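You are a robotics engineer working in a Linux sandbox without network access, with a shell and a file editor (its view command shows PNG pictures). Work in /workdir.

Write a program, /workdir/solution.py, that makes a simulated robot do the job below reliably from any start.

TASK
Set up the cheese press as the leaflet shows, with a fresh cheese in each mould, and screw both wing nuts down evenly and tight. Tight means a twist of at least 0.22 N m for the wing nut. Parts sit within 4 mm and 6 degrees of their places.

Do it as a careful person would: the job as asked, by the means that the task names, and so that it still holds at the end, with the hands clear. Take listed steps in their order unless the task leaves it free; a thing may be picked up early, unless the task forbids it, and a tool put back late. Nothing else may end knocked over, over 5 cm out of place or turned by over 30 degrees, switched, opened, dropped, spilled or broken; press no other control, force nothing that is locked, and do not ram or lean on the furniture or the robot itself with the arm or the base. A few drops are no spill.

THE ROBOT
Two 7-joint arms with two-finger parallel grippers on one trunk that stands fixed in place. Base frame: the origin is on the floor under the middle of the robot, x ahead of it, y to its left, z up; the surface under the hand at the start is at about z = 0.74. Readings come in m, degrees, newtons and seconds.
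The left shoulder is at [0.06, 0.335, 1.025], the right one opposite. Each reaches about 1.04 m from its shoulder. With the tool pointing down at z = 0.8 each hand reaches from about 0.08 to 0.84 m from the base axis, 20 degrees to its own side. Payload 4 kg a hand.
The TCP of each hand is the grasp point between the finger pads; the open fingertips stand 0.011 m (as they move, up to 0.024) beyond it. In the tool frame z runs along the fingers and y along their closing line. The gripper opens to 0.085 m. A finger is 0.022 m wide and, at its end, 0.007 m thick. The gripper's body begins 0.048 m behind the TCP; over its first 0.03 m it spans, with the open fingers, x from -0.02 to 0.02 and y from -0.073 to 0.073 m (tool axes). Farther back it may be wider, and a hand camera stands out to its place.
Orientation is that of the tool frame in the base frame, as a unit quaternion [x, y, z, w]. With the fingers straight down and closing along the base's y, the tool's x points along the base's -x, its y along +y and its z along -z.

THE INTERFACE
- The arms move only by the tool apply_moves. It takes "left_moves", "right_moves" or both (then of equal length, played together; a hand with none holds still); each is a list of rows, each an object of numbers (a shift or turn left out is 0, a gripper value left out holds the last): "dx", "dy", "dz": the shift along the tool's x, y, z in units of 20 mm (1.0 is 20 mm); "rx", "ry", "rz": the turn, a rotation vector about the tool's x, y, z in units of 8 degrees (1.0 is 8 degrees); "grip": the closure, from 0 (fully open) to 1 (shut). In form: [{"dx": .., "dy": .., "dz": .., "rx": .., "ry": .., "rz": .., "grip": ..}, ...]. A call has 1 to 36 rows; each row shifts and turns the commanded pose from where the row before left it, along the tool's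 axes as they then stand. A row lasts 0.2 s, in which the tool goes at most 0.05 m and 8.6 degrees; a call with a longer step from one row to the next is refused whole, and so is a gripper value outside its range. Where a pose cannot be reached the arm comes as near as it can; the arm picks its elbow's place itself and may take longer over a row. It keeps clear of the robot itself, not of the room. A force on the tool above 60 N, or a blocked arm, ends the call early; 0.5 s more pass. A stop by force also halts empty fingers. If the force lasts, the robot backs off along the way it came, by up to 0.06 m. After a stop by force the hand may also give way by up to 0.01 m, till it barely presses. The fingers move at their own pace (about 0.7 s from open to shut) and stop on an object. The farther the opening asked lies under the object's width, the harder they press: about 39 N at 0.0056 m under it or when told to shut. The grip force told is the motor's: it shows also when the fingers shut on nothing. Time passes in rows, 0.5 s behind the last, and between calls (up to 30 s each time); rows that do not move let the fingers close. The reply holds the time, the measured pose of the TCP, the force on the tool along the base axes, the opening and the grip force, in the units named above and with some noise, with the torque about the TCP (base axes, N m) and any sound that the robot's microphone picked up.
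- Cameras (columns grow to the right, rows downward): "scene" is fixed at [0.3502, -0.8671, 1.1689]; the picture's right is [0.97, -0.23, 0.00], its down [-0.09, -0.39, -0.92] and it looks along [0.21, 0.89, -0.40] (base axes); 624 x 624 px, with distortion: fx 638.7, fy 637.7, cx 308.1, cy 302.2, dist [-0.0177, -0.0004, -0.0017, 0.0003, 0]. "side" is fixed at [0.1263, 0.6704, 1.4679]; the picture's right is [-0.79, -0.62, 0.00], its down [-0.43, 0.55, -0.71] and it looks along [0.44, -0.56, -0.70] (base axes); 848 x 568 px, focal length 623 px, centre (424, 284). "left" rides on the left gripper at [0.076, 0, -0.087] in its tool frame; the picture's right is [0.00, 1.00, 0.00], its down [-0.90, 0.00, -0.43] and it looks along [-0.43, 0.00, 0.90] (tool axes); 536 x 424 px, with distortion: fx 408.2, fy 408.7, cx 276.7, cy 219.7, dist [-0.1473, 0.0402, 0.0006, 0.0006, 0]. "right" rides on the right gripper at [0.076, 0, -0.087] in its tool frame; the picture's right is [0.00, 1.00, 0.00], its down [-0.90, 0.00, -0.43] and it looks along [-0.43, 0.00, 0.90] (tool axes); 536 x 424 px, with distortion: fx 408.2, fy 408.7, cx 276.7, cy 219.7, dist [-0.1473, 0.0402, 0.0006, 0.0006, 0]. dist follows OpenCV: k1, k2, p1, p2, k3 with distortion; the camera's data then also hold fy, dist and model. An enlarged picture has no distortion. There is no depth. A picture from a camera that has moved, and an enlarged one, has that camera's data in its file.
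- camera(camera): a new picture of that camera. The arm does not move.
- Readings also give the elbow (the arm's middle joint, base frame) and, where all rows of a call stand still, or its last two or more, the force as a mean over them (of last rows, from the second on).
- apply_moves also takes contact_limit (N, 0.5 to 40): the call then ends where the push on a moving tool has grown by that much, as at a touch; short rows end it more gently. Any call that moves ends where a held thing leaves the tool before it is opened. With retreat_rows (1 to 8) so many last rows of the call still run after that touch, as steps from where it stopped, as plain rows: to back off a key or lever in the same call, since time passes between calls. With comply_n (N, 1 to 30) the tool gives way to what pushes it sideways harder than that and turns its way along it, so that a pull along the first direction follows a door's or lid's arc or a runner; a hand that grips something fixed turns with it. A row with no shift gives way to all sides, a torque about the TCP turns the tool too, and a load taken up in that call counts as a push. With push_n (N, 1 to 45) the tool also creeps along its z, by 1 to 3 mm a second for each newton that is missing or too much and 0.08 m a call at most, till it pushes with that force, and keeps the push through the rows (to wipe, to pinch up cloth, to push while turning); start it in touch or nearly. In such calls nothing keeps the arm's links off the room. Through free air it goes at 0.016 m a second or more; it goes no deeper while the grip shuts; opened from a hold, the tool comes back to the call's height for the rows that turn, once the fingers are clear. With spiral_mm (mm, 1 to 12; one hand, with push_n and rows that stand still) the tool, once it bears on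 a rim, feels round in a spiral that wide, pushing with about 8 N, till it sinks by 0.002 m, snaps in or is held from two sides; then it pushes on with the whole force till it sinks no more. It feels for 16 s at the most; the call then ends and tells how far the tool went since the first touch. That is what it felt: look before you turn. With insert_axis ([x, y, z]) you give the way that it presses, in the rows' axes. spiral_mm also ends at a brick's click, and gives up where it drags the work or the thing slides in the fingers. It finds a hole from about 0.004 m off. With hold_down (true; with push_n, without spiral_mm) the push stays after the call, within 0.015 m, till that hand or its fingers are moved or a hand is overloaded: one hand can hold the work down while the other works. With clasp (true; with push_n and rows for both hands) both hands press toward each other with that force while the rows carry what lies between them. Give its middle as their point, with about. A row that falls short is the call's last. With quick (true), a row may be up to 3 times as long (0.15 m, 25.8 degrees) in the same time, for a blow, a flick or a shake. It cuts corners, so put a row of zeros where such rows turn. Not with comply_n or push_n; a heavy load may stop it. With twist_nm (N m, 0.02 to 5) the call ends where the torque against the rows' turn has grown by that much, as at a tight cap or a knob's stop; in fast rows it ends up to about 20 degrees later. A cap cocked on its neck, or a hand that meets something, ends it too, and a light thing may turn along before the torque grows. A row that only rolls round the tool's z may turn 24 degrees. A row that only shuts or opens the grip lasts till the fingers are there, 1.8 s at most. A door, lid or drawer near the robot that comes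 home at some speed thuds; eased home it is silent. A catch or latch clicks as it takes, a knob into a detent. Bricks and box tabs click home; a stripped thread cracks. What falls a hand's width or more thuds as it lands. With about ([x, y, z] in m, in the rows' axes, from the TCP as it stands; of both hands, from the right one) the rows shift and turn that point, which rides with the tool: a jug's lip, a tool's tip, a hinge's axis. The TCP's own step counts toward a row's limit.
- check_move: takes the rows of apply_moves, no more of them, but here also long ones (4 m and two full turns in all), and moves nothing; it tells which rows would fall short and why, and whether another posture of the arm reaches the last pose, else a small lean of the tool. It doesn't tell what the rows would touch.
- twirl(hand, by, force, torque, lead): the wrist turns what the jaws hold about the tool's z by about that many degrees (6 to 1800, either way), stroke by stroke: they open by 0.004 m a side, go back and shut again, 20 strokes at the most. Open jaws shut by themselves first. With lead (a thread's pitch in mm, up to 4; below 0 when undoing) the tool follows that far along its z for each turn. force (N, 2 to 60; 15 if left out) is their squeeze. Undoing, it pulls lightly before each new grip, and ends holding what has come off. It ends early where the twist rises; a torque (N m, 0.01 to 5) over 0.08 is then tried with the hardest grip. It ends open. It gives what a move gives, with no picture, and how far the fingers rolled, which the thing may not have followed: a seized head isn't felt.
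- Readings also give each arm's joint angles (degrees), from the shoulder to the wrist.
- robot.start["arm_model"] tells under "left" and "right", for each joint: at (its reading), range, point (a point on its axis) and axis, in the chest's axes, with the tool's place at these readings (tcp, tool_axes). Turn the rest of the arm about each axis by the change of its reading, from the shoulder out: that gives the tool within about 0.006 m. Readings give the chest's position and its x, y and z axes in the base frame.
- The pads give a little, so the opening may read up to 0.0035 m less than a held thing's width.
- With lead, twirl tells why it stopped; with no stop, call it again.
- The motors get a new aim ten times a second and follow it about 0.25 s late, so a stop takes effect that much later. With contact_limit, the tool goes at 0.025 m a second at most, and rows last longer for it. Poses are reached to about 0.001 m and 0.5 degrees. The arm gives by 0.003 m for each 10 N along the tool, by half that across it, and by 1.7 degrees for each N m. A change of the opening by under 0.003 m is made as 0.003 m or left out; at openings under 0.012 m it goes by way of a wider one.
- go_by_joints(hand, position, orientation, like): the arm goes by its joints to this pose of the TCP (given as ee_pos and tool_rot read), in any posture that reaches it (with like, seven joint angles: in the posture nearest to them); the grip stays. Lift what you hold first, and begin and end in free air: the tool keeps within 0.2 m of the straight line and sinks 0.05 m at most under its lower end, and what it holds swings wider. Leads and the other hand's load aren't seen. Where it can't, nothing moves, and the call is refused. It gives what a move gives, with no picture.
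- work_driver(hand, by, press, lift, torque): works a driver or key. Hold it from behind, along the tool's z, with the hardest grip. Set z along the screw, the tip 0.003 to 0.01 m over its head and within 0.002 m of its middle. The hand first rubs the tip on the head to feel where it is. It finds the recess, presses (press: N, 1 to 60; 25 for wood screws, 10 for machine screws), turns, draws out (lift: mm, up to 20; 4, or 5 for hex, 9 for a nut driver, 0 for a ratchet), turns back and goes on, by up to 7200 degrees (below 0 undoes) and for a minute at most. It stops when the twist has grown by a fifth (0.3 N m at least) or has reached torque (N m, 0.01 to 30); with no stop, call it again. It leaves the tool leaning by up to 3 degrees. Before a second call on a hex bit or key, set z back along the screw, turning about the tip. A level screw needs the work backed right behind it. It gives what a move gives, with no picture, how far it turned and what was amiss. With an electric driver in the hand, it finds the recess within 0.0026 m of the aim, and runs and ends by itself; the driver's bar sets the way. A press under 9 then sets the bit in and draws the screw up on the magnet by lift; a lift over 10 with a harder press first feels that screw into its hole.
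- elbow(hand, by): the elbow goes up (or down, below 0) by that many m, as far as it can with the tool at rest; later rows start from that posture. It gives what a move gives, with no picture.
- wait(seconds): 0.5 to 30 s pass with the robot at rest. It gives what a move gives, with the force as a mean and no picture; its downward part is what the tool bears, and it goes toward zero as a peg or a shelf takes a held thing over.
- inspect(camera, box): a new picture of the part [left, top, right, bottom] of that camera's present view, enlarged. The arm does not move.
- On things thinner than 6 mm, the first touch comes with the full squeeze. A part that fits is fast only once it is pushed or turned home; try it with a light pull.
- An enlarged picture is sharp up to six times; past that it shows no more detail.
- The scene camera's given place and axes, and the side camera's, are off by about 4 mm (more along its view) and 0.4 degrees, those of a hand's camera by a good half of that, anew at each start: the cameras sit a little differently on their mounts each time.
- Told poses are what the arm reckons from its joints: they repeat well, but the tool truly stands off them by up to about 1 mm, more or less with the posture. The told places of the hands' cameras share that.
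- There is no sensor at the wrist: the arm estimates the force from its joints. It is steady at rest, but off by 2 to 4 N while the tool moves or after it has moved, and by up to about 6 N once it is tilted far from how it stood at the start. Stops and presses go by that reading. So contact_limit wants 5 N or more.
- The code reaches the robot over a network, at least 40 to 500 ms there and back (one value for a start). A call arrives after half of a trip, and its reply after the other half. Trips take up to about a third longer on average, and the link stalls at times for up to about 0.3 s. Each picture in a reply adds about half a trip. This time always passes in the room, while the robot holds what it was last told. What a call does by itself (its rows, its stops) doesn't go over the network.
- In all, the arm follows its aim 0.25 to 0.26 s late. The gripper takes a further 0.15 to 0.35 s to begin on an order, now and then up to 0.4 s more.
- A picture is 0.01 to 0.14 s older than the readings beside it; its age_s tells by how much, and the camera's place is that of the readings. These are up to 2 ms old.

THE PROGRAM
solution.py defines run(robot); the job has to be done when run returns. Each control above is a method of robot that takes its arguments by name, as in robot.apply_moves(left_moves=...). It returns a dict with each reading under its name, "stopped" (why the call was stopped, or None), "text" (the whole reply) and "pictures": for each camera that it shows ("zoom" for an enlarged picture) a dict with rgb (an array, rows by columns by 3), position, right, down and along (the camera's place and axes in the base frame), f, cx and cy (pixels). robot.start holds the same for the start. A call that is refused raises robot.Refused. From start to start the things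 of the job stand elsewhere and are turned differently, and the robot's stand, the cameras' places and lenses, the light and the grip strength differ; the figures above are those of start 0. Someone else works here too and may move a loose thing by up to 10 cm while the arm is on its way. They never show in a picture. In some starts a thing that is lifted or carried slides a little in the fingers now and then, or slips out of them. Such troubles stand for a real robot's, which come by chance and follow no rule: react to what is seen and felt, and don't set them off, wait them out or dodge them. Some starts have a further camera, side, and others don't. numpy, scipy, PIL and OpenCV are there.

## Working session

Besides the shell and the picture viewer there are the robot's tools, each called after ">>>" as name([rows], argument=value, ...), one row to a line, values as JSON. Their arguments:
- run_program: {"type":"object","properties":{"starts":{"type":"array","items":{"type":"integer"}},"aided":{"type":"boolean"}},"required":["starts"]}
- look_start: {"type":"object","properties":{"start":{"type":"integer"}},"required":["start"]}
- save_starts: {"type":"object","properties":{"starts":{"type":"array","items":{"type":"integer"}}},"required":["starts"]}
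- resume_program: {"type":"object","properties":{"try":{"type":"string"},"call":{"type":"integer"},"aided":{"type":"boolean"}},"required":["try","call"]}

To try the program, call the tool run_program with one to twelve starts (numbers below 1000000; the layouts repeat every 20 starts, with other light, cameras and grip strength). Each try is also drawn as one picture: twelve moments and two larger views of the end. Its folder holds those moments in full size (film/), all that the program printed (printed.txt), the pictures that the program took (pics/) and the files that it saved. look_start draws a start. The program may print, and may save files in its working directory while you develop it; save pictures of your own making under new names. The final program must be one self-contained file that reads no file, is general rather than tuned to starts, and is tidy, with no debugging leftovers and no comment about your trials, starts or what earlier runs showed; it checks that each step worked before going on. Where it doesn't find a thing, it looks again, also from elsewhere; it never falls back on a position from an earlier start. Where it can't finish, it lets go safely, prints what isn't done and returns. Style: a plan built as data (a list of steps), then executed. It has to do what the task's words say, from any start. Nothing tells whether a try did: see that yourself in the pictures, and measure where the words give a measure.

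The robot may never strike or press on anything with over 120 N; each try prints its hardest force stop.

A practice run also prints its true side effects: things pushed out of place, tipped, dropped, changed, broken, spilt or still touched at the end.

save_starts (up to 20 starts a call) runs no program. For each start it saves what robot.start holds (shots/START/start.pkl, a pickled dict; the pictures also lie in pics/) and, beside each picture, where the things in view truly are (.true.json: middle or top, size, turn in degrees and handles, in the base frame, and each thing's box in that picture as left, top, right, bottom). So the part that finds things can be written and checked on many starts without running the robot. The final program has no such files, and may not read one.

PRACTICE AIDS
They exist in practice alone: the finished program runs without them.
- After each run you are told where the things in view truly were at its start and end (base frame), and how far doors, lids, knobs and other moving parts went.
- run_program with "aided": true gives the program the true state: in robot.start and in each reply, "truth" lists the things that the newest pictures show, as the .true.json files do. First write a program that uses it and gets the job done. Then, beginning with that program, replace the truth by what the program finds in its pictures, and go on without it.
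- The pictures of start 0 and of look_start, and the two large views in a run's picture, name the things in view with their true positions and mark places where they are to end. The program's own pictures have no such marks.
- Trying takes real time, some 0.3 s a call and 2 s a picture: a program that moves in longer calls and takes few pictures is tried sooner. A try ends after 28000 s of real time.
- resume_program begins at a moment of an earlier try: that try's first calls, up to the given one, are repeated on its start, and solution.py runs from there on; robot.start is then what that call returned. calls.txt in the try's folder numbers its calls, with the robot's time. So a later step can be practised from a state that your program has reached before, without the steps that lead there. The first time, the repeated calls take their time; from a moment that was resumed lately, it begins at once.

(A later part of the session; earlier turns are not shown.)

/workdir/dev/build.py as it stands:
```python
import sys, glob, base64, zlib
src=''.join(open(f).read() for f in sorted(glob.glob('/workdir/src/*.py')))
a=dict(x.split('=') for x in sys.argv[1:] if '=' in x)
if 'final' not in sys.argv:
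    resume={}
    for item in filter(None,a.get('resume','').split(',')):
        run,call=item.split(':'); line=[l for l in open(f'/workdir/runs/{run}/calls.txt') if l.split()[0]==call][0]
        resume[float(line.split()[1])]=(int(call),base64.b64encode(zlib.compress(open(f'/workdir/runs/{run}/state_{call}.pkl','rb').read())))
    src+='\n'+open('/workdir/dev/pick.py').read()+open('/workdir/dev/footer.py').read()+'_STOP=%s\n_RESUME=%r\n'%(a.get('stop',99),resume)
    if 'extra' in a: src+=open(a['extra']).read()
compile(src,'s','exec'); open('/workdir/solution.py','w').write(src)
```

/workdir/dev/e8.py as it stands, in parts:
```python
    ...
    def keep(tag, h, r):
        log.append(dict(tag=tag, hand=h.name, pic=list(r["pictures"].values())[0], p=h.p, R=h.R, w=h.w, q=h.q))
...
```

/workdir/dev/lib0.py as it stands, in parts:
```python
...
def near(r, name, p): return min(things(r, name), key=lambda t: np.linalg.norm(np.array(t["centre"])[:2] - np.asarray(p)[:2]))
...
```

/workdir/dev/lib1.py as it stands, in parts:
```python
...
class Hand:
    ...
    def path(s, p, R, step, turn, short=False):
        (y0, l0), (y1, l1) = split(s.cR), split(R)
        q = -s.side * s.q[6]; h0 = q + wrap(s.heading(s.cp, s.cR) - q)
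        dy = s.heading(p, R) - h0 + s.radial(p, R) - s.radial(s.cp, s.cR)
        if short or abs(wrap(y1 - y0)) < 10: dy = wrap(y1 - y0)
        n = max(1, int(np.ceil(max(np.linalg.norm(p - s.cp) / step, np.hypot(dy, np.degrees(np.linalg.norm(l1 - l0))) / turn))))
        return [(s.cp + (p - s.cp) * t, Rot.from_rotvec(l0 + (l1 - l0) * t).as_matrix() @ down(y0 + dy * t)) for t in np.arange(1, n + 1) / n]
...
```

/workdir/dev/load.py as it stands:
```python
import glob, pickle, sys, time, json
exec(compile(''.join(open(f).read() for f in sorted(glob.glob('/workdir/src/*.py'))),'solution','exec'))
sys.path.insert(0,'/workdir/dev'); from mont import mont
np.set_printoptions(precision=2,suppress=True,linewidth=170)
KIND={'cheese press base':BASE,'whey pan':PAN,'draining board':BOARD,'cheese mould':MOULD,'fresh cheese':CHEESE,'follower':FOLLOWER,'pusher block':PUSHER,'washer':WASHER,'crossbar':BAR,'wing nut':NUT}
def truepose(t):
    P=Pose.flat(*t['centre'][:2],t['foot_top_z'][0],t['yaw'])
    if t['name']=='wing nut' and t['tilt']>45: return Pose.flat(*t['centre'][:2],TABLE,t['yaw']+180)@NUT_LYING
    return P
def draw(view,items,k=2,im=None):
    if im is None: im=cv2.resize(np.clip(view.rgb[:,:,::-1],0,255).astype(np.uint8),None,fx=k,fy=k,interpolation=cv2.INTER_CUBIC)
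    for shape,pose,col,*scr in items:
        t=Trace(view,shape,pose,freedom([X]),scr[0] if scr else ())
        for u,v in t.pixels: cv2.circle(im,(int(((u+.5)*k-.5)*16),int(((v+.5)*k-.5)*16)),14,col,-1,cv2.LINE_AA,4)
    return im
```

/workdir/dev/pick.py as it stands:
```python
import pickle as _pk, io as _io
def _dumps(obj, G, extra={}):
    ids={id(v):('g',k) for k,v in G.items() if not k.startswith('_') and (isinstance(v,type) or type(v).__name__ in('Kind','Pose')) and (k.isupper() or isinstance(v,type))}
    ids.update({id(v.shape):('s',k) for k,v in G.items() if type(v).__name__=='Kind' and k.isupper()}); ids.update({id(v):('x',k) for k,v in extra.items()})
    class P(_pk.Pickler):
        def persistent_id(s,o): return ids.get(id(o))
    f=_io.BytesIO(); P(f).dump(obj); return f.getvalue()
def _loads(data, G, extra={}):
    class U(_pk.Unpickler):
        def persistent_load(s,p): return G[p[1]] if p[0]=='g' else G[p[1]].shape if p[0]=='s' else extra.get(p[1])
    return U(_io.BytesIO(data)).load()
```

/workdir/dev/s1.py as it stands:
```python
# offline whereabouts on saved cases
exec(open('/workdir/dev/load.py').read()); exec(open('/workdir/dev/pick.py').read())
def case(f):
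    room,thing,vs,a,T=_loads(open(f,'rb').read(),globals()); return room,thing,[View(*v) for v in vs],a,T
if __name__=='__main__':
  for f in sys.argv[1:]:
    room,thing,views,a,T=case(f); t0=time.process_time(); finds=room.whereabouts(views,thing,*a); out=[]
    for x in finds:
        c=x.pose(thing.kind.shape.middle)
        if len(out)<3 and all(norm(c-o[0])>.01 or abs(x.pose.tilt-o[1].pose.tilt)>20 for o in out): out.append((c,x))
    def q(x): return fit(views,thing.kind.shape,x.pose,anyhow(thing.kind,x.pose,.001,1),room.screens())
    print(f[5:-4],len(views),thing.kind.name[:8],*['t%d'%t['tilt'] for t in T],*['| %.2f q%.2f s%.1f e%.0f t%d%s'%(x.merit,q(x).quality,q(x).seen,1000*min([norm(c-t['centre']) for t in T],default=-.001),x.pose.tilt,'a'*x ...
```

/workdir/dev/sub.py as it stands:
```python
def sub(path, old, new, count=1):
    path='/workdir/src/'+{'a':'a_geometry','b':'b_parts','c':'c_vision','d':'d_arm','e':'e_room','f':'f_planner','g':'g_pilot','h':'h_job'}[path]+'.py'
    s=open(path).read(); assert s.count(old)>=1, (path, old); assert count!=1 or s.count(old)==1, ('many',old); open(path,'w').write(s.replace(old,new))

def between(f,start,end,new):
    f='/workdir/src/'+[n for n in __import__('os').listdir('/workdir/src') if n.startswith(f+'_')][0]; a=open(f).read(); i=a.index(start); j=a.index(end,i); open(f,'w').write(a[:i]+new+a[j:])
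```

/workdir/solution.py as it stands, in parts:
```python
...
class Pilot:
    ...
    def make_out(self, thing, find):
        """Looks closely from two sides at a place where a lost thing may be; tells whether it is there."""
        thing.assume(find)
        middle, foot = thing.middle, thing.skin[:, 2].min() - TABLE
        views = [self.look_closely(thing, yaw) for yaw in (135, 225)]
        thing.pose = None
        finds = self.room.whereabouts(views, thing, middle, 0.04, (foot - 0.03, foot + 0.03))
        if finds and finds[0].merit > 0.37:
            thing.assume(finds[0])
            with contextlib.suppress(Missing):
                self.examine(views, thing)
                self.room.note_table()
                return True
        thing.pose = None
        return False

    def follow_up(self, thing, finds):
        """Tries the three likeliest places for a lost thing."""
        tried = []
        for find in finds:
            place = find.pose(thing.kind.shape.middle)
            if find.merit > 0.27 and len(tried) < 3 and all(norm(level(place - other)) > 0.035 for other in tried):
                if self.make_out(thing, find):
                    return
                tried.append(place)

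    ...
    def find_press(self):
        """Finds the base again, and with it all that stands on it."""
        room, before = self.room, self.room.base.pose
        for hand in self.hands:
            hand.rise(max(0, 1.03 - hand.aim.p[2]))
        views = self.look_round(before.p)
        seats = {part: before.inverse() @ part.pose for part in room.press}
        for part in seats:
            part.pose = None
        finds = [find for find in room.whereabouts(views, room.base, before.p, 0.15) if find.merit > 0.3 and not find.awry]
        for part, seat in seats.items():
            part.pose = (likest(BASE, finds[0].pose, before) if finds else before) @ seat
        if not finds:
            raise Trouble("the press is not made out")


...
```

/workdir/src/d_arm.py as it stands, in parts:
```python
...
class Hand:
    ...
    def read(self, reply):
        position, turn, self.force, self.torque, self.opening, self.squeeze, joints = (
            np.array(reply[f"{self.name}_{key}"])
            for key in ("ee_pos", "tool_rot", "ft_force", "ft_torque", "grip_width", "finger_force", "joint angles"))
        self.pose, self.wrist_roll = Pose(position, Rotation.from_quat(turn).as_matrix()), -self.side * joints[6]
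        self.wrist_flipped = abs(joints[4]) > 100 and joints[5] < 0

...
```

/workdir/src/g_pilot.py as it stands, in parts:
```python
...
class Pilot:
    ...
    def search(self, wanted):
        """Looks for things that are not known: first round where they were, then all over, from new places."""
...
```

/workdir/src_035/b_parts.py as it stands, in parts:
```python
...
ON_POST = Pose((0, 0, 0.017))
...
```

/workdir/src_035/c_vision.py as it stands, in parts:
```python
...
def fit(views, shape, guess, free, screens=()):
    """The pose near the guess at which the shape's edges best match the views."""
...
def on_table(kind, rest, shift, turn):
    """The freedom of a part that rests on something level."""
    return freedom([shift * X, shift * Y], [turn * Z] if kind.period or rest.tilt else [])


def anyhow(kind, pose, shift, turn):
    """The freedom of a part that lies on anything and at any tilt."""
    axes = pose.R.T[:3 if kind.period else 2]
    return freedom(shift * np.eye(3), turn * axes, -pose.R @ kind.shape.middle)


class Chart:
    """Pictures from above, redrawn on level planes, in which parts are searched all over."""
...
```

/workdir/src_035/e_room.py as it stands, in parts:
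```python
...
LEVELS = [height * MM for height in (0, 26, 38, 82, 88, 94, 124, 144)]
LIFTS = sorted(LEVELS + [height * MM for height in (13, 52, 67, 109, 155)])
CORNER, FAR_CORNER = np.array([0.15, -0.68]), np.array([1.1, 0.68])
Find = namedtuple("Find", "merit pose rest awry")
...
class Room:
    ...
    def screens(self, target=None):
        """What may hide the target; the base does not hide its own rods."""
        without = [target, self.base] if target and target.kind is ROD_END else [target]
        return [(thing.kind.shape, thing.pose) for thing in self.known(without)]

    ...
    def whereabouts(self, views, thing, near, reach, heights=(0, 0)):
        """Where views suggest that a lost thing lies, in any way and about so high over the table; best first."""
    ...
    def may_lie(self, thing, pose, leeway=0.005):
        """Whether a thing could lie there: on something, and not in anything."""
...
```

```bash
cd /workdir; (OMP_NUM_THREADS=1 OPENBLAS_NUM_THREADS=1 nohup python dev/h2.py 0 035_start4{1,2,3,5,7,8,9} 034_start0 > /tmp/h2_0.log 2>&1 &); (OMP_NUM_THREADS=1 OPENBLAS_NUM_THREADS=1 nohup python dev/h2.py 1 035_start5{0,1,4,6,9} 034_start6 034_start9 > /tmp/h2_1.log 2>&1 &)
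cat > dev/s10.py <<'E'
import pickle,glob,sys,numpy as np
R={}
for f in glob.glob(f'/tmp/bench_{sys.argv[1]}_*.pkl'): R.update(pickle.load(open(f,'rb')))
def good(x,k):
    d=abs(x['tilt']-x['ttilt'])
    if k in('mould','cheese','pusher block','washer','crossbar'): d=min(d,abs(180-x['tilt']-x['ttilt']))
    return x['e']<9 and d<18
def table(merit,keep,show=False):
    out=[]
    for f,r in sorted(R.items(),key=lambda i:(i[1]['n'],i[1]['kind'],i[0])):
        X=[x for x in r['finds'] if x['may'] and keep(x)]; k=r['kind']
        g,nb,far=[max([merit(x) for x in X if t(x)],default=0) for t in(lambda x:good(x,k),lambda x:not good(x,k) and x['e']<30,lambda x:x['e']>=30)]
        out.append((f,r,g,nb,far))
    if show:
        rows=['%s%s %s n%d t%s %.2f/%.2f/%.2f'%('!' if r['there'] and g<=max(nb,far) else ' ',f[15:-4].replace('start','').replace('/stray',''),r['kind'][:4],r['n'],r['there'][0]['tilt'] if r['there'] else '-',g,nb,far) for f,r,g,nb,far in out]
        for i in range(0,len(rows),4): print('|'.join(x.ljust(37) for x in rows[i:i+4]))
    T=[o for o in out if o[1]['there']]
    return 'n %d  best good %d  best near %d  none-near %d'%(len(T),sum(g>max(nb,far) for f,r,g,nb,far in T),sum(max(g,nb)>far for f,r,g,nb,far in T),sum(max(g,nb)==0 for f,r,g,nb,far in T))
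sf=lambda x:min(1,x['seen']/.4)
old=lambda x:np.sqrt(x['score']*x['q']*sf(x))*(1 if x['awry'] else 1.1)
if __name__=='__main__':
    print('old',table(old,lambda x:x['rank']<16 and not x['y'],True))
    print('old, all',table(old,lambda x:True))
    for a,b,c in[(0,1,0),(0,1,.5),(0,1,.25),(.25,1,.25),(.25,1,0),(.5,1,.25),(.5,1,.5),(.15,1,.35)]:
        m=lambda x:(x['score']**a*(x['q']*sf(x))**b*x['hue'][0]**c)**(1/(a+b+c))*(1 if x['awry'] else 1.1)
        print(a,b,c,table(m,lambda x:True),'|',table(m,lambda x:x['rank']<16))
E
python dev/s10.py a
```

```text
 34_0_144 chee n2 t0 0.59/0.30/0.06  | 35_48_116 chee n2 t0 0.70/0.32/0.15 | 34_17_59 drai n2 t0 0.52/0.00/0.21  | 34_9_67 drai n2 t0 0.62/0.00/0.26   
 35_50_66 drai n2 t0 0.62/0.16/0.25  | 35_51_60 drai n2 t0 0.60/0.00/0.24  | 34_15_159 foll n2 t0 0.75/0.28/0.19 | 35_48_180 foll n2 t0 0.67/0.22/0.24 
 35_59_141 foll n2 t0 0.71/0.21/0.19 | 35_45_191 push n2 t- 0.00/0.00/0.33 | 35_45_195 push n2 t- 0.00/0.00/0.31 | 35_45_218 push n2 t- 0.00/0.00/0.23 
 35_45_222 push n2 t- 0.00/0.00/0.27 | 35_45_226 push n2 t- 0.00/0.00/0.23 |!35_45_247 push n2 t90 0.26/0.28/0.19| 35_45_251 push n2 t- 0.00/0.00/0.28 
 35_45_256 push n2 t- 0.00/0.00/0.38 | 35_45_278 push n2 t- 0.00/0.00/0.13 | 35_45_283 push n2 t- 0.00/0.00/0.30 | 35_45_288 push n2 t- 0.00/0.00/0.29 
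 35_50_195 push n2 t0 0.56/0.00/0.21 | 34_0_41 whey n2 t0 0.57/0.36/0.35   | 34_14_48 whey n2 t0 0.63/0.40/0.40  | 34_19_45 whey n2 t0 0.60/0.41/0.39  
 33_11_118 wing n2 t0 0.50/0.24/0.24 | 33_11_140 wing n2 t0 0.50/0.21/0.23 | 33_11_74 wing n2 t0 0.50/0.23/0.24  | 33_11_96 wing n2 t0 0.51/0.21/0.24  
 33_14_102 wing n2 t0 0.49/0.23/0.13 | 33_14_124 wing n2 t0 0.44/0.23/0.14 | 33_14_44 wing n2 t90 0.49/0.39/0.00 | 33_14_80 wing n2 t0 0.46/0.23/0.13  
 33_4_101 wing n2 t- 0.00/0.00/0.18  | 33_4_123 wing n2 t0 0.44/0.21/0.22  | 33_4_145 wing n2 t0 0.42/0.21/0.22  | 33_4_167 wing n2 t0 0.43/0.20/0.21  
 33_4_97 wing n2 t0 0.48/0.21/0.22   | 34_0_323 wing n2 t0 0.42/0.26/0.23  | 34_13_256 wing n2 t90 0.44/0.34/0.00| 35_47_304 wing n2 t90 0.43/0.38/0.19
 35_48_328 wing n2 t90 0.52/0.38/0.00| 35_50_328 wing n2 t0 0.46/0.22/0.17 | 32_21_142 chee n3 t180 0.72/0.52/0.51| 32_24_150 chee n3 t90 0.70/0.44/0.49
 32_25_127 chee n3 t0 0.78/0.40/0.25 | 32_25_163 chee n3 t- 0.50/0.31/0.49 | 32_25_215 chee n3 t- 0.57/0.36/0.23 | 32_28_154 chee n3 t0 0.74/0.41/0.46 
 32_36_136 chee n3 t90 0.70/0.46/0.50| 34_0_140 chee n3 t0 0.70/0.41/0.50  | 35_48_112 chee n3 t0 0.69/0.41/0.32 |!32_21_256 cros n3 t114 0.00/0.32/0.31
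 32_21_265 cros n3 t114 0.45/0.35/0.30|!32_21_273 cros n3 t114 0.00/0.31/0.31|!32_21_281 cros n3 t114 0.00/0.32/0.29| 32_31_245 cros n3 t0 0.73/0.49/0.44 
 32_20_63 drai n3 t0 0.67/0.43/0.29  | 32_24_67 drai n3 t0 0.65/0.49/0.30  | 34_17_55 drai n3 t0 0.73/0.00/0.32  | 34_9_63 drai n3 t0 0.74/0.00/0.32   
 35_50_61 drai n3 t0 0.72/0.24/0.28  | 35_51_55 drai n3 t0 0.75/0.00/0.29  | 32_21_175 foll n3 t0 0.74/0.00/0.45 | 32_24_209 foll n3 t0 0.64/0.33/0.44 
 32_25_249 foll n3 t0 0.75/0.40/0.24 | 32_25_268 foll n3 t0 0.74/0.00/0.47 | 32_25_277 foll n3 t0 0.76/0.00/0.30 | 32_25_309 foll n3 t0 0.51/0.00/0.27 
 32_28_188 foll n3 t136 0.69/0.44/0.46| 32_28_235 foll n3 t0 0.72/0.61/0.00 | 32_36_194 foll n3 t0 0.69/0.00/0.45 | 34_15_155 foll n3 t0 0.77/0.00/0.00 
 35_48_176 foll n3 t0 0.74/0.00/0.00 | 35_59_136 foll n3 t0 0.76/0.42/0.00 | 32_20_100 moul n3 t- 0.64/0.36/0.32 | 32_21_80 moul n3 t0 0.77/0.33/0.29  
 32_28_107 moul n3 t0 0.70/0.38/0.23 | 32_28_95 moul n3 t0 0.70/0.38/0.42  | 32_34_81 moul n3 t0 0.70/0.32/0.32  | 32_36_103 moul n3 t0 0.71/0.62/0.36 
 32_28_254 push n3 t- 0.00/0.00/0.40 | 32_28_271 push n3 t- 0.00/0.00/0.35 | 32_31_174 push n3 t0 0.64/0.30/0.28 | 32_31_210 push n3 t0 0.60/0.46/0.32 
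 32_34_189 push n3 t- 0.00/0.00/0.42 | 32_34_210 push n3 t- 0.00/0.00/0.39 | 32_34_220 push n3 t- 0.00/0.00/0.38 | 32_34_241 push n3 t- 0.00/0.00/0.38 
 32_36_254 push n3 t90 0.46/0.36/0.40| 32_36_271 push n3 t90 0.51/0.00/0.41|!35_45_187 push n3 t90 0.00/0.00/0.40| 35_50_191 push n3 t0 0.60/0.33/0.35 
 32_31_311 wash n3 t0 0.86/0.69/0.19 | 34_0_37 whey n3 t0 0.67/0.39/0.38   | 34_14_44 whey n3 t0 0.70/0.38/0.37  | 34_19_41 whey n3 t0 0.71/0.40/0.00  
 33_11_70 wing n3 t0 0.59/0.24/0.28  | 33_14_40 wing n3 t90 0.46/0.40/0.31 | 33_14_76 wing n3 t0 0.50/0.24/0.28  | 33_4_93 wing n3 t0 0.59/0.26/0.33   
 34_0_319 wing n3 t0 0.57/0.29/0.30  | 34_13_252 wing n3 t90 0.68/0.55/0.27| 35_47_300 wing n3 t90 0.55/0.50/0.25| 35_48_324 wing n3 t90 0.47/0.43/0.32
 35_50_324 wing n3 t0 0.59/0.31/0.24 
old n 85  best good 80  best near 84  none-near 1
old, all n 85  best good 82  best near 85  none-near 0
0 1 0 n 85  best good 81  best near 84  none-near 0 | n 85  best good 82  best near 85  none-near 0
0 1 0.5 n 85  best good 82  best near 85  none-near 0 | n 85  best good 82  best near 85  none-near 0
0 1 0.25 n 85  best good 81  best near 84  none-near 0 | n 85  best good 82  best near 85  none-near 0
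0.25 1 0.25 n 85  best good 82  best near 85  none-near 0 | n 85  best good 82  best near 85  none-near 0
0.25 1 0 n 85  best good 82  best near 85  none-near 0 | n 85  best good 82  best near 85  none-near 0
0.5 1 0.25 n 85  best good 82  best near 85  none-near 0 | n 85  best good 82  best near 85  none-near 0
0.5 1 0.5 n 85  best good 82  best near 85  none-near 0 | n 85  best good 82  best near 85  none-near 0
0.15 1 0.35 n 85  best good 82  best near 85  none-near 0 | n 85  best good 82  best near 85  none-near 0
```

```bash
cd /workdir; cat > dev/s11.py <<'E'
__name__='x'; exec(open('/workdir/dev/s10.py').read())
for a,b,c in[(1,1,0),(0,1,0),(0,1,.25),(0,1,.5),(.25,1,.25),(.25,1,0),(.5,1,.25),(.5,1,.5)]:
    m=lambda x:(x['score']**a*(x['q']*sf(x))**b*x['hue'][0]**c)**(1/(a+b+c))*(1 if x['awry'] else 1.1)
    s=''
    for n in(2,3):
        G,B=[],[]
        for f,r in R.items():
            if r['n']!=n: continue
            X=[x for x in r['finds'] if x['may'] and x['rank']<16]
            g=max([m(x) for x in X if good(x,r['kind'])],default=0); B.append(max([m(x) for x in X if x['e']>=30],default=0))
            if r['there'] and g: G.append(g)
        s+=' | n%d good %s far %s'%(n,np.sort(G)[:4].round(2),np.sort(B)[::-1][:5].round(2))
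    print(a,b,c,s)
for f,r in R.items():
    if any(k in f for k in('45/stray_187','45/stray_247','21/stray_256','21/stray_273','36/stray_254')):
        print(f)
        for x in sorted([x for x in r['finds'] if x['may']],key=lambda x:-x['q']*sf(x))[:5]: print('  ',{k:np.round(x[k],2).tolist() for k in('rank','y','score','q','seen','hue','e','tilt','awry','lift','rt')})
E
python dev/s11.py a
```

```text
1 1 0  | n2 good [0.39 0.42 0.42 0.43] far [0.44 0.42 0.41 0.4  0.39] | n3 good [0.45 0.46 0.47 0.49] far [0.51 0.5  0.5  0.49 0.49]
0 1 0  | n2 good [0.47 0.5  0.53 0.56] far [0.76 0.62 0.54 0.51 0.48] | n3 good [0.52 0.55 0.56 0.56] far [0.77 0.68 0.65 0.63 0.62]
0 1 0.25  | n2 good [0.5  0.52 0.55 0.58] far [0.7  0.57 0.55 0.54 0.52] | n3 good [0.55 0.55 0.59 0.61] far [0.68 0.66 0.6  0.59 0.56]
0 1 0.5  | n2 good [0.53 0.54 0.56 0.57] far [0.67 0.58 0.55 0.54 0.53] | n3 good [0.53 0.57 0.61 0.61] far [0.66 0.63 0.59 0.57 0.54]
0.25 1 0.25  | n2 good [0.51 0.52 0.53 0.54] far [0.58 0.5  0.48 0.47 0.45] | n3 good [0.51 0.57 0.59 0.6 ] far [0.58 0.58 0.54 0.52 0.51]
0.25 1 0  | n2 good [0.49 0.52 0.53 0.53] far [0.59 0.49 0.46 0.46 0.44] | n3 good [0.53 0.57 0.58 0.6 ] far [0.61 0.57 0.54 0.53 0.53]
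0.5 1 0.25  | n2 good [0.46 0.49 0.5  0.5 ] far [0.5  0.47 0.45 0.45 0.43] | n3 good [0.48 0.52 0.54 0.55] far [0.52 0.51 0.5  0.49 0.47]
0.5 1 0.5  | n2 good [0.45 0.51 0.51 0.51] far [0.51 0.49 0.48 0.44 0.44] | n3 good [0.47 0.52 0.53 0.53] far [0.53 0.51 0.5  0.5  0.48]
/workdir/runs/035_start45/stray_187.pklTraceback (most recent call last):
  File "/workdir/dev/s11.py", line 17, in <module>
    for x in sorted([x for x in r['finds'] if x['may']],key=lambda x:-x['q']*sf(x))[:5]: print('  ',{k:np.round(x[k],2).tolist() for k in('rank','y','score','q','seen','hue','e','tilt','awry','lift','rt')})
                                                                                                       ~~~~~~~~^^^^^^^^
    return _wrapfunc(a, 'round', decimals=decimals, out=out)
    return _wrapit(obj, method, *args, **kwds)
    result = getattr(arr, method)(*args, **kwds)
numpy._core._exceptions._UFuncOutputCastingError: Cannot cast ufunc 'multiply' output from dtype('float64') to dtype('bool') with casting rule 'same_kind'
```

```bash
cd /workdir; sed -i "s/np.round(x\[k\],2).tolist()/np.round(np.array(x[k],float),2).tolist()/" dev/s11.py; cat >> dev/s11.py <<'E'
m=lambda x:(x['score']**.5*(x['q']*sf(x))*x['hue'][0]**.25)**(1/1.75)*(1 if x['awry'] else 1.1)
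L=[(m(x),f[14:-4],r['kind'],x) for f,r in R.items() if r['n']==2 for x in r['finds'] if x['may'] and x['rank']<16 and x['e']>=30]
for v,f,k,x in sorted(L,key=lambda l:-l[0])[:8]: print('%.2f'%v,f,k,*['%s %s'%(k,np.round(np.array(x[k],float),2).tolist()) for k in('y','score','q','seen','hue','e','tilt','awry','lift','c')])
E
python dev/s11.py a | tail -38 | tr -d "'"; cat /tmp/h2_*.log
```

```text
/workdir/runs/035_start45/stray_187.pkl
   {rank: 12.0, y: 271.0, score: 0.35, q: 0.67, seen: 0.65, hue: [0.6, 0.79], e: 2.71, tilt: 90.0, awry: 0.0, lift: 0.0, rt: 90.0}
   {rank: 12.0, y: 91.0, score: 0.35, q: 0.63, seen: 1.08, hue: [0.55, 0.75], e: 2.63, tilt: 90.0, awry: 0.0, lift: 0.0, rt: 90.0}
   {rank: 29.0, y: 0.0, score: 0.2, q: 0.51, seen: 0.59, hue: [0.25, 0.33], e: 168.77, tilt: 72.74, awry: 1.0, lift: 0.09, rt: 60.0}
   {rank: 12.0, y: 181.0, score: 0.35, q: 0.49, seen: 0.62, hue: [0.55, 0.77], e: 2.19, tilt: 90.0, awry: 0.0, lift: 0.0, rt: 90.0}
   {rank: 25.0, y: 0.0, score: 0.25, q: 0.46, seen: 0.95, hue: [0.29, 0.36], e: 114.32, tilt: 83.7, awry: 1.0, lift: 0.04, rt: 60.0}
/workdir/runs/035_start45/stray_247.pkl
   {rank: 3.0, y: 91.0, score: 0.2, q: 0.61, seen: 0.64, hue: [0.38, 0.54], e: 0.29, tilt: 90.0, awry: 0.0, lift: 0.0, rt: 90.0}
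   {rank: 3.0, y: 271.0, score: 0.2, q: 0.41, seen: 1.07, hue: [0.33, 0.43], e: 1.5, tilt: 90.0, awry: 0.0, lift: 0.0, rt: 90.0}
   {rank: 3.0, y: 0.0, score: 0.2, q: 0.34, seen: 0.86, hue: [0.36, 0.51], e: 4.96, tilt: 88.07, awry: 1.0, lift: 0.0, rt: 90.0}
   {rank: 0.0, y: 0.0, score: 0.25, q: 0.31, seen: 1.07, hue: [0.38, 0.53], e: 6.21, tilt: 59.97, awry: 1.0, lift: 0.0, rt: 60.0}
   {rank: 2.0, y: 91.0, score: 0.2, q: 0.3, seen: 1.07, hue: [0.32, 0.44], e: 7.03, tilt: 90.0, awry: 0.0, lift: 0.0, rt: 90.0}
/workdir/runs/032_start21/stray_256.pkl
   {rank: 14.0, y: 0.0, score: 0.25, q: 0.4, seen: 0.48, hue: [0.44, 0.71], e: 20.59, tilt: 107.45, awry: 1.0, lift: 0.05, rt: 90.0}
   {rank: 47.0, y: 0.0, score: 0.14, q: 0.4, seen: 0.81, hue: [0.33, 0.56], e: 27.94, tilt: 13.27, awry: 1.0, lift: 0.03, rt: 0.0}
   {rank: 24.0, y: 0.0, score: 0.23, q: 0.4, seen: 0.57, hue: [0.35, 0.6], e: 35.02, tilt: 100.4, awry: 1.0, lift: 0.05, rt: 90.0}
   {rank: 20.0, y: 0.0, score: 0.24, q: 0.46, seen: 0.34, hue: [0.25, 0.34], e: 160.75, tilt: 83.3, awry: 1.0, lift: 0.09, rt: 90.0}
   {rank: 22.0, y: 0.0, score: 0.24, q: 0.44, seen: 0.36, hue: [0.24, 0.33], e: 171.47, tilt: 87.55, awry: 1.0, lift: 0.09, rt: 90.0}
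/workdir/runs/032_start21/stray_273.pkl
   {rank: 14.0, y: 0.0, score: 0.23, q: 0.39, seen: 0.6, hue: [0.45, 0.66], e: 24.7, tilt: 92.61, awry: 1.0, lift: 0.05, rt: 90.0}
   {rank: 11.0, y: 0.0, score: 0.25, q: 0.39, seen: 0.65, hue: [0.4, 0.6], e: 18.57, tilt: 80.59, awry: 1.0, lift: 0.05, rt: 90.0}
   {rank: 9.0, y: 0.0, score: 0.27, q: 0.35, seen: 0.86, hue: [0.42, 0.62], e: 30.53, tilt: 79.74, awry: 1.0, lift: 0.04, rt: 90.0}
   {rank: 17.0, y: 0.0, score: 0.21, q: 0.33, seen: 0.52, hue: [0.46, 0.72], e: 73.8, tilt: 95.65, awry: 1.0, lift: 0.05, rt: 90.0}
   {rank: 12.0, y: 0.0, score: 0.25, q: 0.28, seen: 0.6, hue: [0.42, 0.69], e: 27.22, tilt: 89.78, awry: 1.0, lift: 0.07, rt: 90.0}
/workdir/runs/032_start36/stray_254.pkl
   {rank: 8.0, y: 0.0, score: 0.28, q: 0.75, seen: 0.59, hue: [0.37, 0.61], e: 2.27, tilt: 89.61, awry: 1.0, lift: 0.0, rt: 90.0}
   {rank: 14.0, y: 0.0, score: 0.24, q: 0.74, seen: 0.62, hue: [0.37, 0.59], e: 1.96, tilt: 89.77, awry: 1.0, lift: 0.01, rt: 90.0}
   {rank: 8.0, y: 1.0, score: 0.28, q: 0.73, seen: 0.58, hue: [0.37, 0.59], e: 2.28, tilt: 90.0, awry: 0.0, lift: 0.0, rt: 90.0}
   {rank: 10.0, y: 0.0, score: 0.27, q: 0.6, seen: 1.08, hue: [0.38, 0.5], e: 228.11, tilt: 106.71, awry: 1.0, lift: 0.01, rt: 90.0}
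   {rank: 8.0, y: 181.0, score: 0.28, q: 0.59, seen: 0.9, hue: [0.24, 0.38], e: 2.12, tilt: 90.0, awry: 0.0, lift: 0.0, rt: 90.0}
0.50 035_start45/stray_222 pusher block y 91.0 score 0.2 q 0.69 seen 1.08 hue [0.48, 0.59] e 936.26 tilt 90.0 awry 0.0 lift 0.0 c [0.88, 0.62, 0.76]
0.48 035_start45/stray_222 pusher block y 91.0 score 0.21 q 0.61 seen 0.81 hue [0.48, 0.59] e 911.39 tilt 90.0 awry 0.0 lift 0.0 c [0.85, 0.6, 0.76]
0.47 034_start14/stray_48 whey pan y 0.0 score 0.31 q 0.51 seen 0.64 hue [0.73, 0.91] e 34.97 tilt 0.51 awry 1.0 lift 0.0 c [0.45, 0.14, 0.75]
0.45 034_start19/stray_45 whey pan y 0.0 score 0.32 q 0.47 seen 0.64 hue [0.74, 0.91] e 33.0 tilt 1.88 awry 1.0 lift 0.0 c [0.37, 0.18, 0.75]
0.45 035_start45/stray_218 pusher block y 91.0 score 0.38 q 0.43 seen 1.08 hue [0.39, 0.65] e 724.17 tilt 90.0 awry 0.0 lift 0.0 c [0.65, 0.47, 0.76]
0.43 035_start45/stray_256 pusher block y 271.0 score 0.39 q 0.36 seen 0.65 hue [0.5, 0.71] e 719.69 tilt 90.0 awry 0.0 lift 0.0 c [0.63, 0.47, 0.76]
0.43 035_start45/stray_256 pusher block y 91.0 score 0.39 q 0.38 seen 1.08 hue [0.41, 0.66] e 719.88 tilt 90.0 awry 0.0 lift 0.0 c [0.63, 0.47, 0.76]
0.41 035_start45/stray_218 pusher block y 271.0 score 0.38 q 0.36 seen 0.66 hue [0.47, 0.67] e 724.01 tilt 90.0 awry 0.0 lift 0.0 c [0.65, 0.47, 0.76]
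```

```bash
cd /workdir; cat > /tmp/ed2.py <<'E'
import sys; sys.path.insert(0,'/workdir/dev')
from sub import *
between('e','''    def whereabouts(''','''    def may_lie(''','''    def whereabouts(self, views, thing, near, reach, heights=(0, 0)):
        """Where views suggest that a lost thing lies, in any way and about so high over the table; best first."""
        kind, count, reach = thing.kind, 3 + int(5 * reach), reach + thing.kind.shape.size.max() / 2
        chart = Chart(views, np.maximum(near[:2] - reach, CORNER), np.minimum(near[:2] + reach, FAR_CORNER))
        lifts = [lift for lift in LIFTS if heights[0] - 0.005 < lift < heights[1] + 0.005]
        guesses = [(score if self.sides[0] < guess.p[1] < self.sides[1] else score / 2, guess, rest, lift in LEVELS)
                   for rest in (*kind.rests, *kind.tumbles) for lift in (lifts[:1] if rest is ON_POST else lifts)
                   for score, guess in chart.search(kind, rest, count, lift) if score and self.may_lie(thing, guess, 0.011)]
        finds = []
        for score, guess, rest, on_a_face in sorted(guesses, key=lambda guess: -guess[0])[:15 + 2 * count]:
            trials = [(guess, anyhow(kind, guess, 0.008, 14), 1.0, True)]
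            if on_a_face and rest in kind.rests:
                trials += [(guess, on_table(kind, rest, 0.006, 6), 1.1, False)]
            elif on_a_face and 89 < rest.tilt < 115 and not kind.period:
                turned = [guess.turned(yaw * Z, guess(kind.shape.middle)) for yaw in range(0, 360, 90)]
                trials += [(pose, on_table(kind, rest, 0.006, 22), 1.1, True) for pose in turned]
            for pose, free, weight, awry in trials:
                found = fit(views, kind.shape, pose, free, self.screens())
                match = found.quality * min(1, found.seen / len(views) / 0.4)
                if self.may_lie(thing, found.pose):
                    finds.append(Find(weight * np.cbrt(score * match ** 2), found.pose, rest, awry))
        return sorted(finds, key=lambda find: -find.merit)

''')
E
python /tmp/ed2.py; cat > dev/s12.py <<'E'
__name__='x'; exec(open('/workdir/dev/s10.py').read())
m=lambda x:np.cbrt(x['score']*(x['q']*sf(x))**2)*(1.1 if x['y'] or not x['awry'] else 1)
print(table(m,lambda x:x['rank']<21))
for n in(2,3):
    G,B=[],[]
    for f,r in R.items():
        if r['n']!=n: continue
        X=[x for x in r['finds'] if x['may'] and x['rank']<21]
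        g=max([x for x in X if good(x,r['kind'])],key=m,default=None); B.append(max([m(x) for x in X if x['e']>=40],default=0))
        if r['there'] and g: G.append((m(g),g['rank']))
    G=np.array(G); print(n,np.sort(G[:,0])[:8].round(2),np.sort(G[:,1])[-5:],np.sort(B)[::-1][:12].round(2))
E
python dev/s12.py a; python - <<'E'
import pickle,numpy as np
R=pickle.load(open('/tmp/h2_0.pkl','rb'))+pickle.load(open('/tmp/h2_1.pkl','rb')); print(len(R),len({r[0] for r in R}))
for k in sorted({r[2] for r in R}):
    X=[r for r in R if r[2]==k and np.abs(r[4][0]).max()<30]; E=np.array([r[4] for r in X]); 
    print(k[:8].ljust(8),len(X),np.bincount([r[3] for r in X],minlength=3),*['| xy %s z %s'%(np.percentile(np.hypot(E[:,i,0],E[:,i,1]),[50,95,100]).round(1),np.percentile(E[:,i,2],[0,5,50,95,100]).round(1)) for i in(0,1)])
for r in R:
    if np.abs(r[4][0]-r[4][1]).max()>1.8: print(r[0],r[1],r[2][:8],r[3],r[4][0].round(1),r[4][1].round(1),'tilt %.1f %.1f / %d q %.2f %.2f'%r[5:])
E
```

```text
n 85  best good 82  best near 85  none-near 0
2 [0.46 0.47 0.48 0.48 0.5  0.5  0.51 0.51] [0. 0. 1. 1. 3.] [0.5  0.45 0.42 0.42 0.38 0.37 0.35 0.34 0.33 0.33 0.33 0.31]
3 [0.49 0.52 0.54 0.57 0.58 0.59 0.6  0.6 ] [ 3.  4.  5.  8. 12.] [0.53 0.51 0.51 0.5  0.5  0.49 0.49 0.48 0.48 0.48 0.47 0.47]
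542 14
cheese   78 [78  0  0] | xy [0.8 1.6 2.7] z [-0.5 -0.3  0.4  1.2  1.4] | xy [0.8 1.6 2.7] z [-0.5 -0.3  0.4  1.2  1.4]
crossbar 38 [36  1  1] | xy [1.2 2.3 2.4] z [-2.4 -1.8 -0.1  0.6  1.6] | xy [1.2 2.3 2.4] z [-2.4 -1.8 -0.1  0.6  1.6]
draining 45 [43  2  0] | xy [0.9 2.5 3. ] z [-2.1 -2.  -1.  -0.4  0.1] | xy [0.9 2.5 3. ] z [-2.1 -2.  -1.  -0.4  0.1]
follower 58 [50  1  7] | xy [1.  3.4 8.4] z [-2.2 -2.  -1.2  0.6  5.5] | xy [0.9 2.6 4.8] z [-2.2 -2.  -1.3 -0.5  0.4]
mould    54 [54  0  0] | xy [0.7 1.7 3.2] z [-1.1 -0.9 -0.2  0.3  0.4] | xy [0.7 1.7 3.2] z [-1.1 -0.9 -0.2  0.3  0.4]
pusher b 72 [71  1  0] | xy [1.1 2.2 2.5] z [-1.8 -1.3 -0.7  0.2  1.1] | xy [1.1 2.2 2.5] z [-1.8 -1.3 -0.7  0.2  1.1]
washer   48 [47  1  0] | xy [1.  2.4 2.6] z [-1.  -0.9  0.   0.5  0.8] | xy [1.  2.4 2.6] z [-1.  -0.9  0.   0.5  0.8]
whey pan 45 [39  3  3] | xy [1.3 2.5 4. ] z [-2.8 -1.9 -0.9  7.9 11.9] | xy [1.5 2.5 4. ] z [-3.3 -2.7 -1.   0.2  6.9]
wing nut 104 [99  4  1] | xy [1.1 2.2 3. ] z [-1.8 -1.2 -0.4  0.9  1.6] | xy [1.1 2.2 3. ] z [-1.8 -1.2 -0.4  0.9  1.6]
035_start42 48 follower 2 [ 6.1 -3.2  5.5] [ 0.9  0.4 -1.5] tilt 0.4 0.4 / 1 q 0.47 0.59
035_start49 13 whey pan 0 [-1.8  1.  11.9] [-1.8  0.9  6.9] tilt 3.2 0.8 / 5 q 0.79 0.69
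035_start49 14 whey pan 2 [-1.   0.5  9.8] [ 0.1 -0.6 -0.6] tilt 0.7 4.9 / 4 q 0.64 0.73
035_start49 15 whey pan 2 [-1.3  0.6 11.5] [-0.4 -0.1 -0.2] tilt 3.2 1.7 / 0 q 0.64 0.73
034_start0 58 follower 2 [-0.3  0.6 -1.2] [ 1.8 -4.  -0.7] tilt 0.1 1.8 / 0 q 0.53 0.58
035_start56 47 follower 2 [ 4.3 -7.2  2.8] [ 0.3  0.8 -1.4] tilt 11.9 4.9 / 5 q 0.51 0.57
035_start56 48 follower 1 [ 1.7 -2.7  1.2] [ 0.1  0.3 -1.5] tilt 3.9 4.2 / 5 q 0.64 0.68
035_start59 14 whey pan 2 [-0.1  1.1 -1.2] [ 0.1  2.3 -3.3] tilt 0.6 4.3 / 1 q 0.55 0.64
035_start59 15 whey pan 0 [-0.4  1.1 -0.7] [-0.4  1.9 -3.3] tilt 0.6 4.5 / 1 q 0.62 0.63
```

```bash
cd /workdir; cat > /tmp/ed3.py <<'E'
import sys; sys.path.insert(0,'/workdir/dev')
from sub import *
sub('g','finds[0].merit > 0.37','finds[0].merit > 0.41')
sub('g','find.merit > 0.27','find.merit > 0.34')
sub('g','find.merit > 0.3 and','find.merit > 0.36 and')
E
python /tmp/ed3.py; OMP_NUM_THREADS=1 python dev/s1.py runs/035_start45/stray_{187,247,222,256}.pkl runs/035_start48/stray_328.pkl; python dev/build.py stop=15; python -m pyflakes solution.py 2>/dev/null | head
```

```text
035_start45/stray_187 3 pusher b t90 | 0.59 q0.67 s2.0 e3 t90a | 0.49 q0.53 s2.4 e124 t90a | 0.42 q0.42 s2.2 e78 t90a 19s
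035_start45/stray_247 2 pusher b t90 | 0.46 q0.63 s1.3 e0 t90a | 0.29 q0.32 s2.1 e6 t59a | 0.27 q0.28 s1.7 e23 t90a 5s
035_start45/stray_222 2 pusher b t90 | 0.40 q0.71 s2.2 e936 t90a | 0.37 q0.46 s1.1 e911 t90a | 0.32 q0.48 s1.1 e865 t90a 4s
035_start45/stray_256 2 pusher b t90 | 0.33 q0.41 s2.2 e720 t90a | 0.31 q0.34 s2.2 e761 t90a | 0.29 q0.39 s2.2 e779 t90a 4s
035_start48/stray_328 2 wing nut t90 | 0.59 q0.72 s1.2 e1 t90a | 0.37 q0.33 s1.2 e2 t119 | 0.24 q0.32 s1.1 e20 t112a 4s
```

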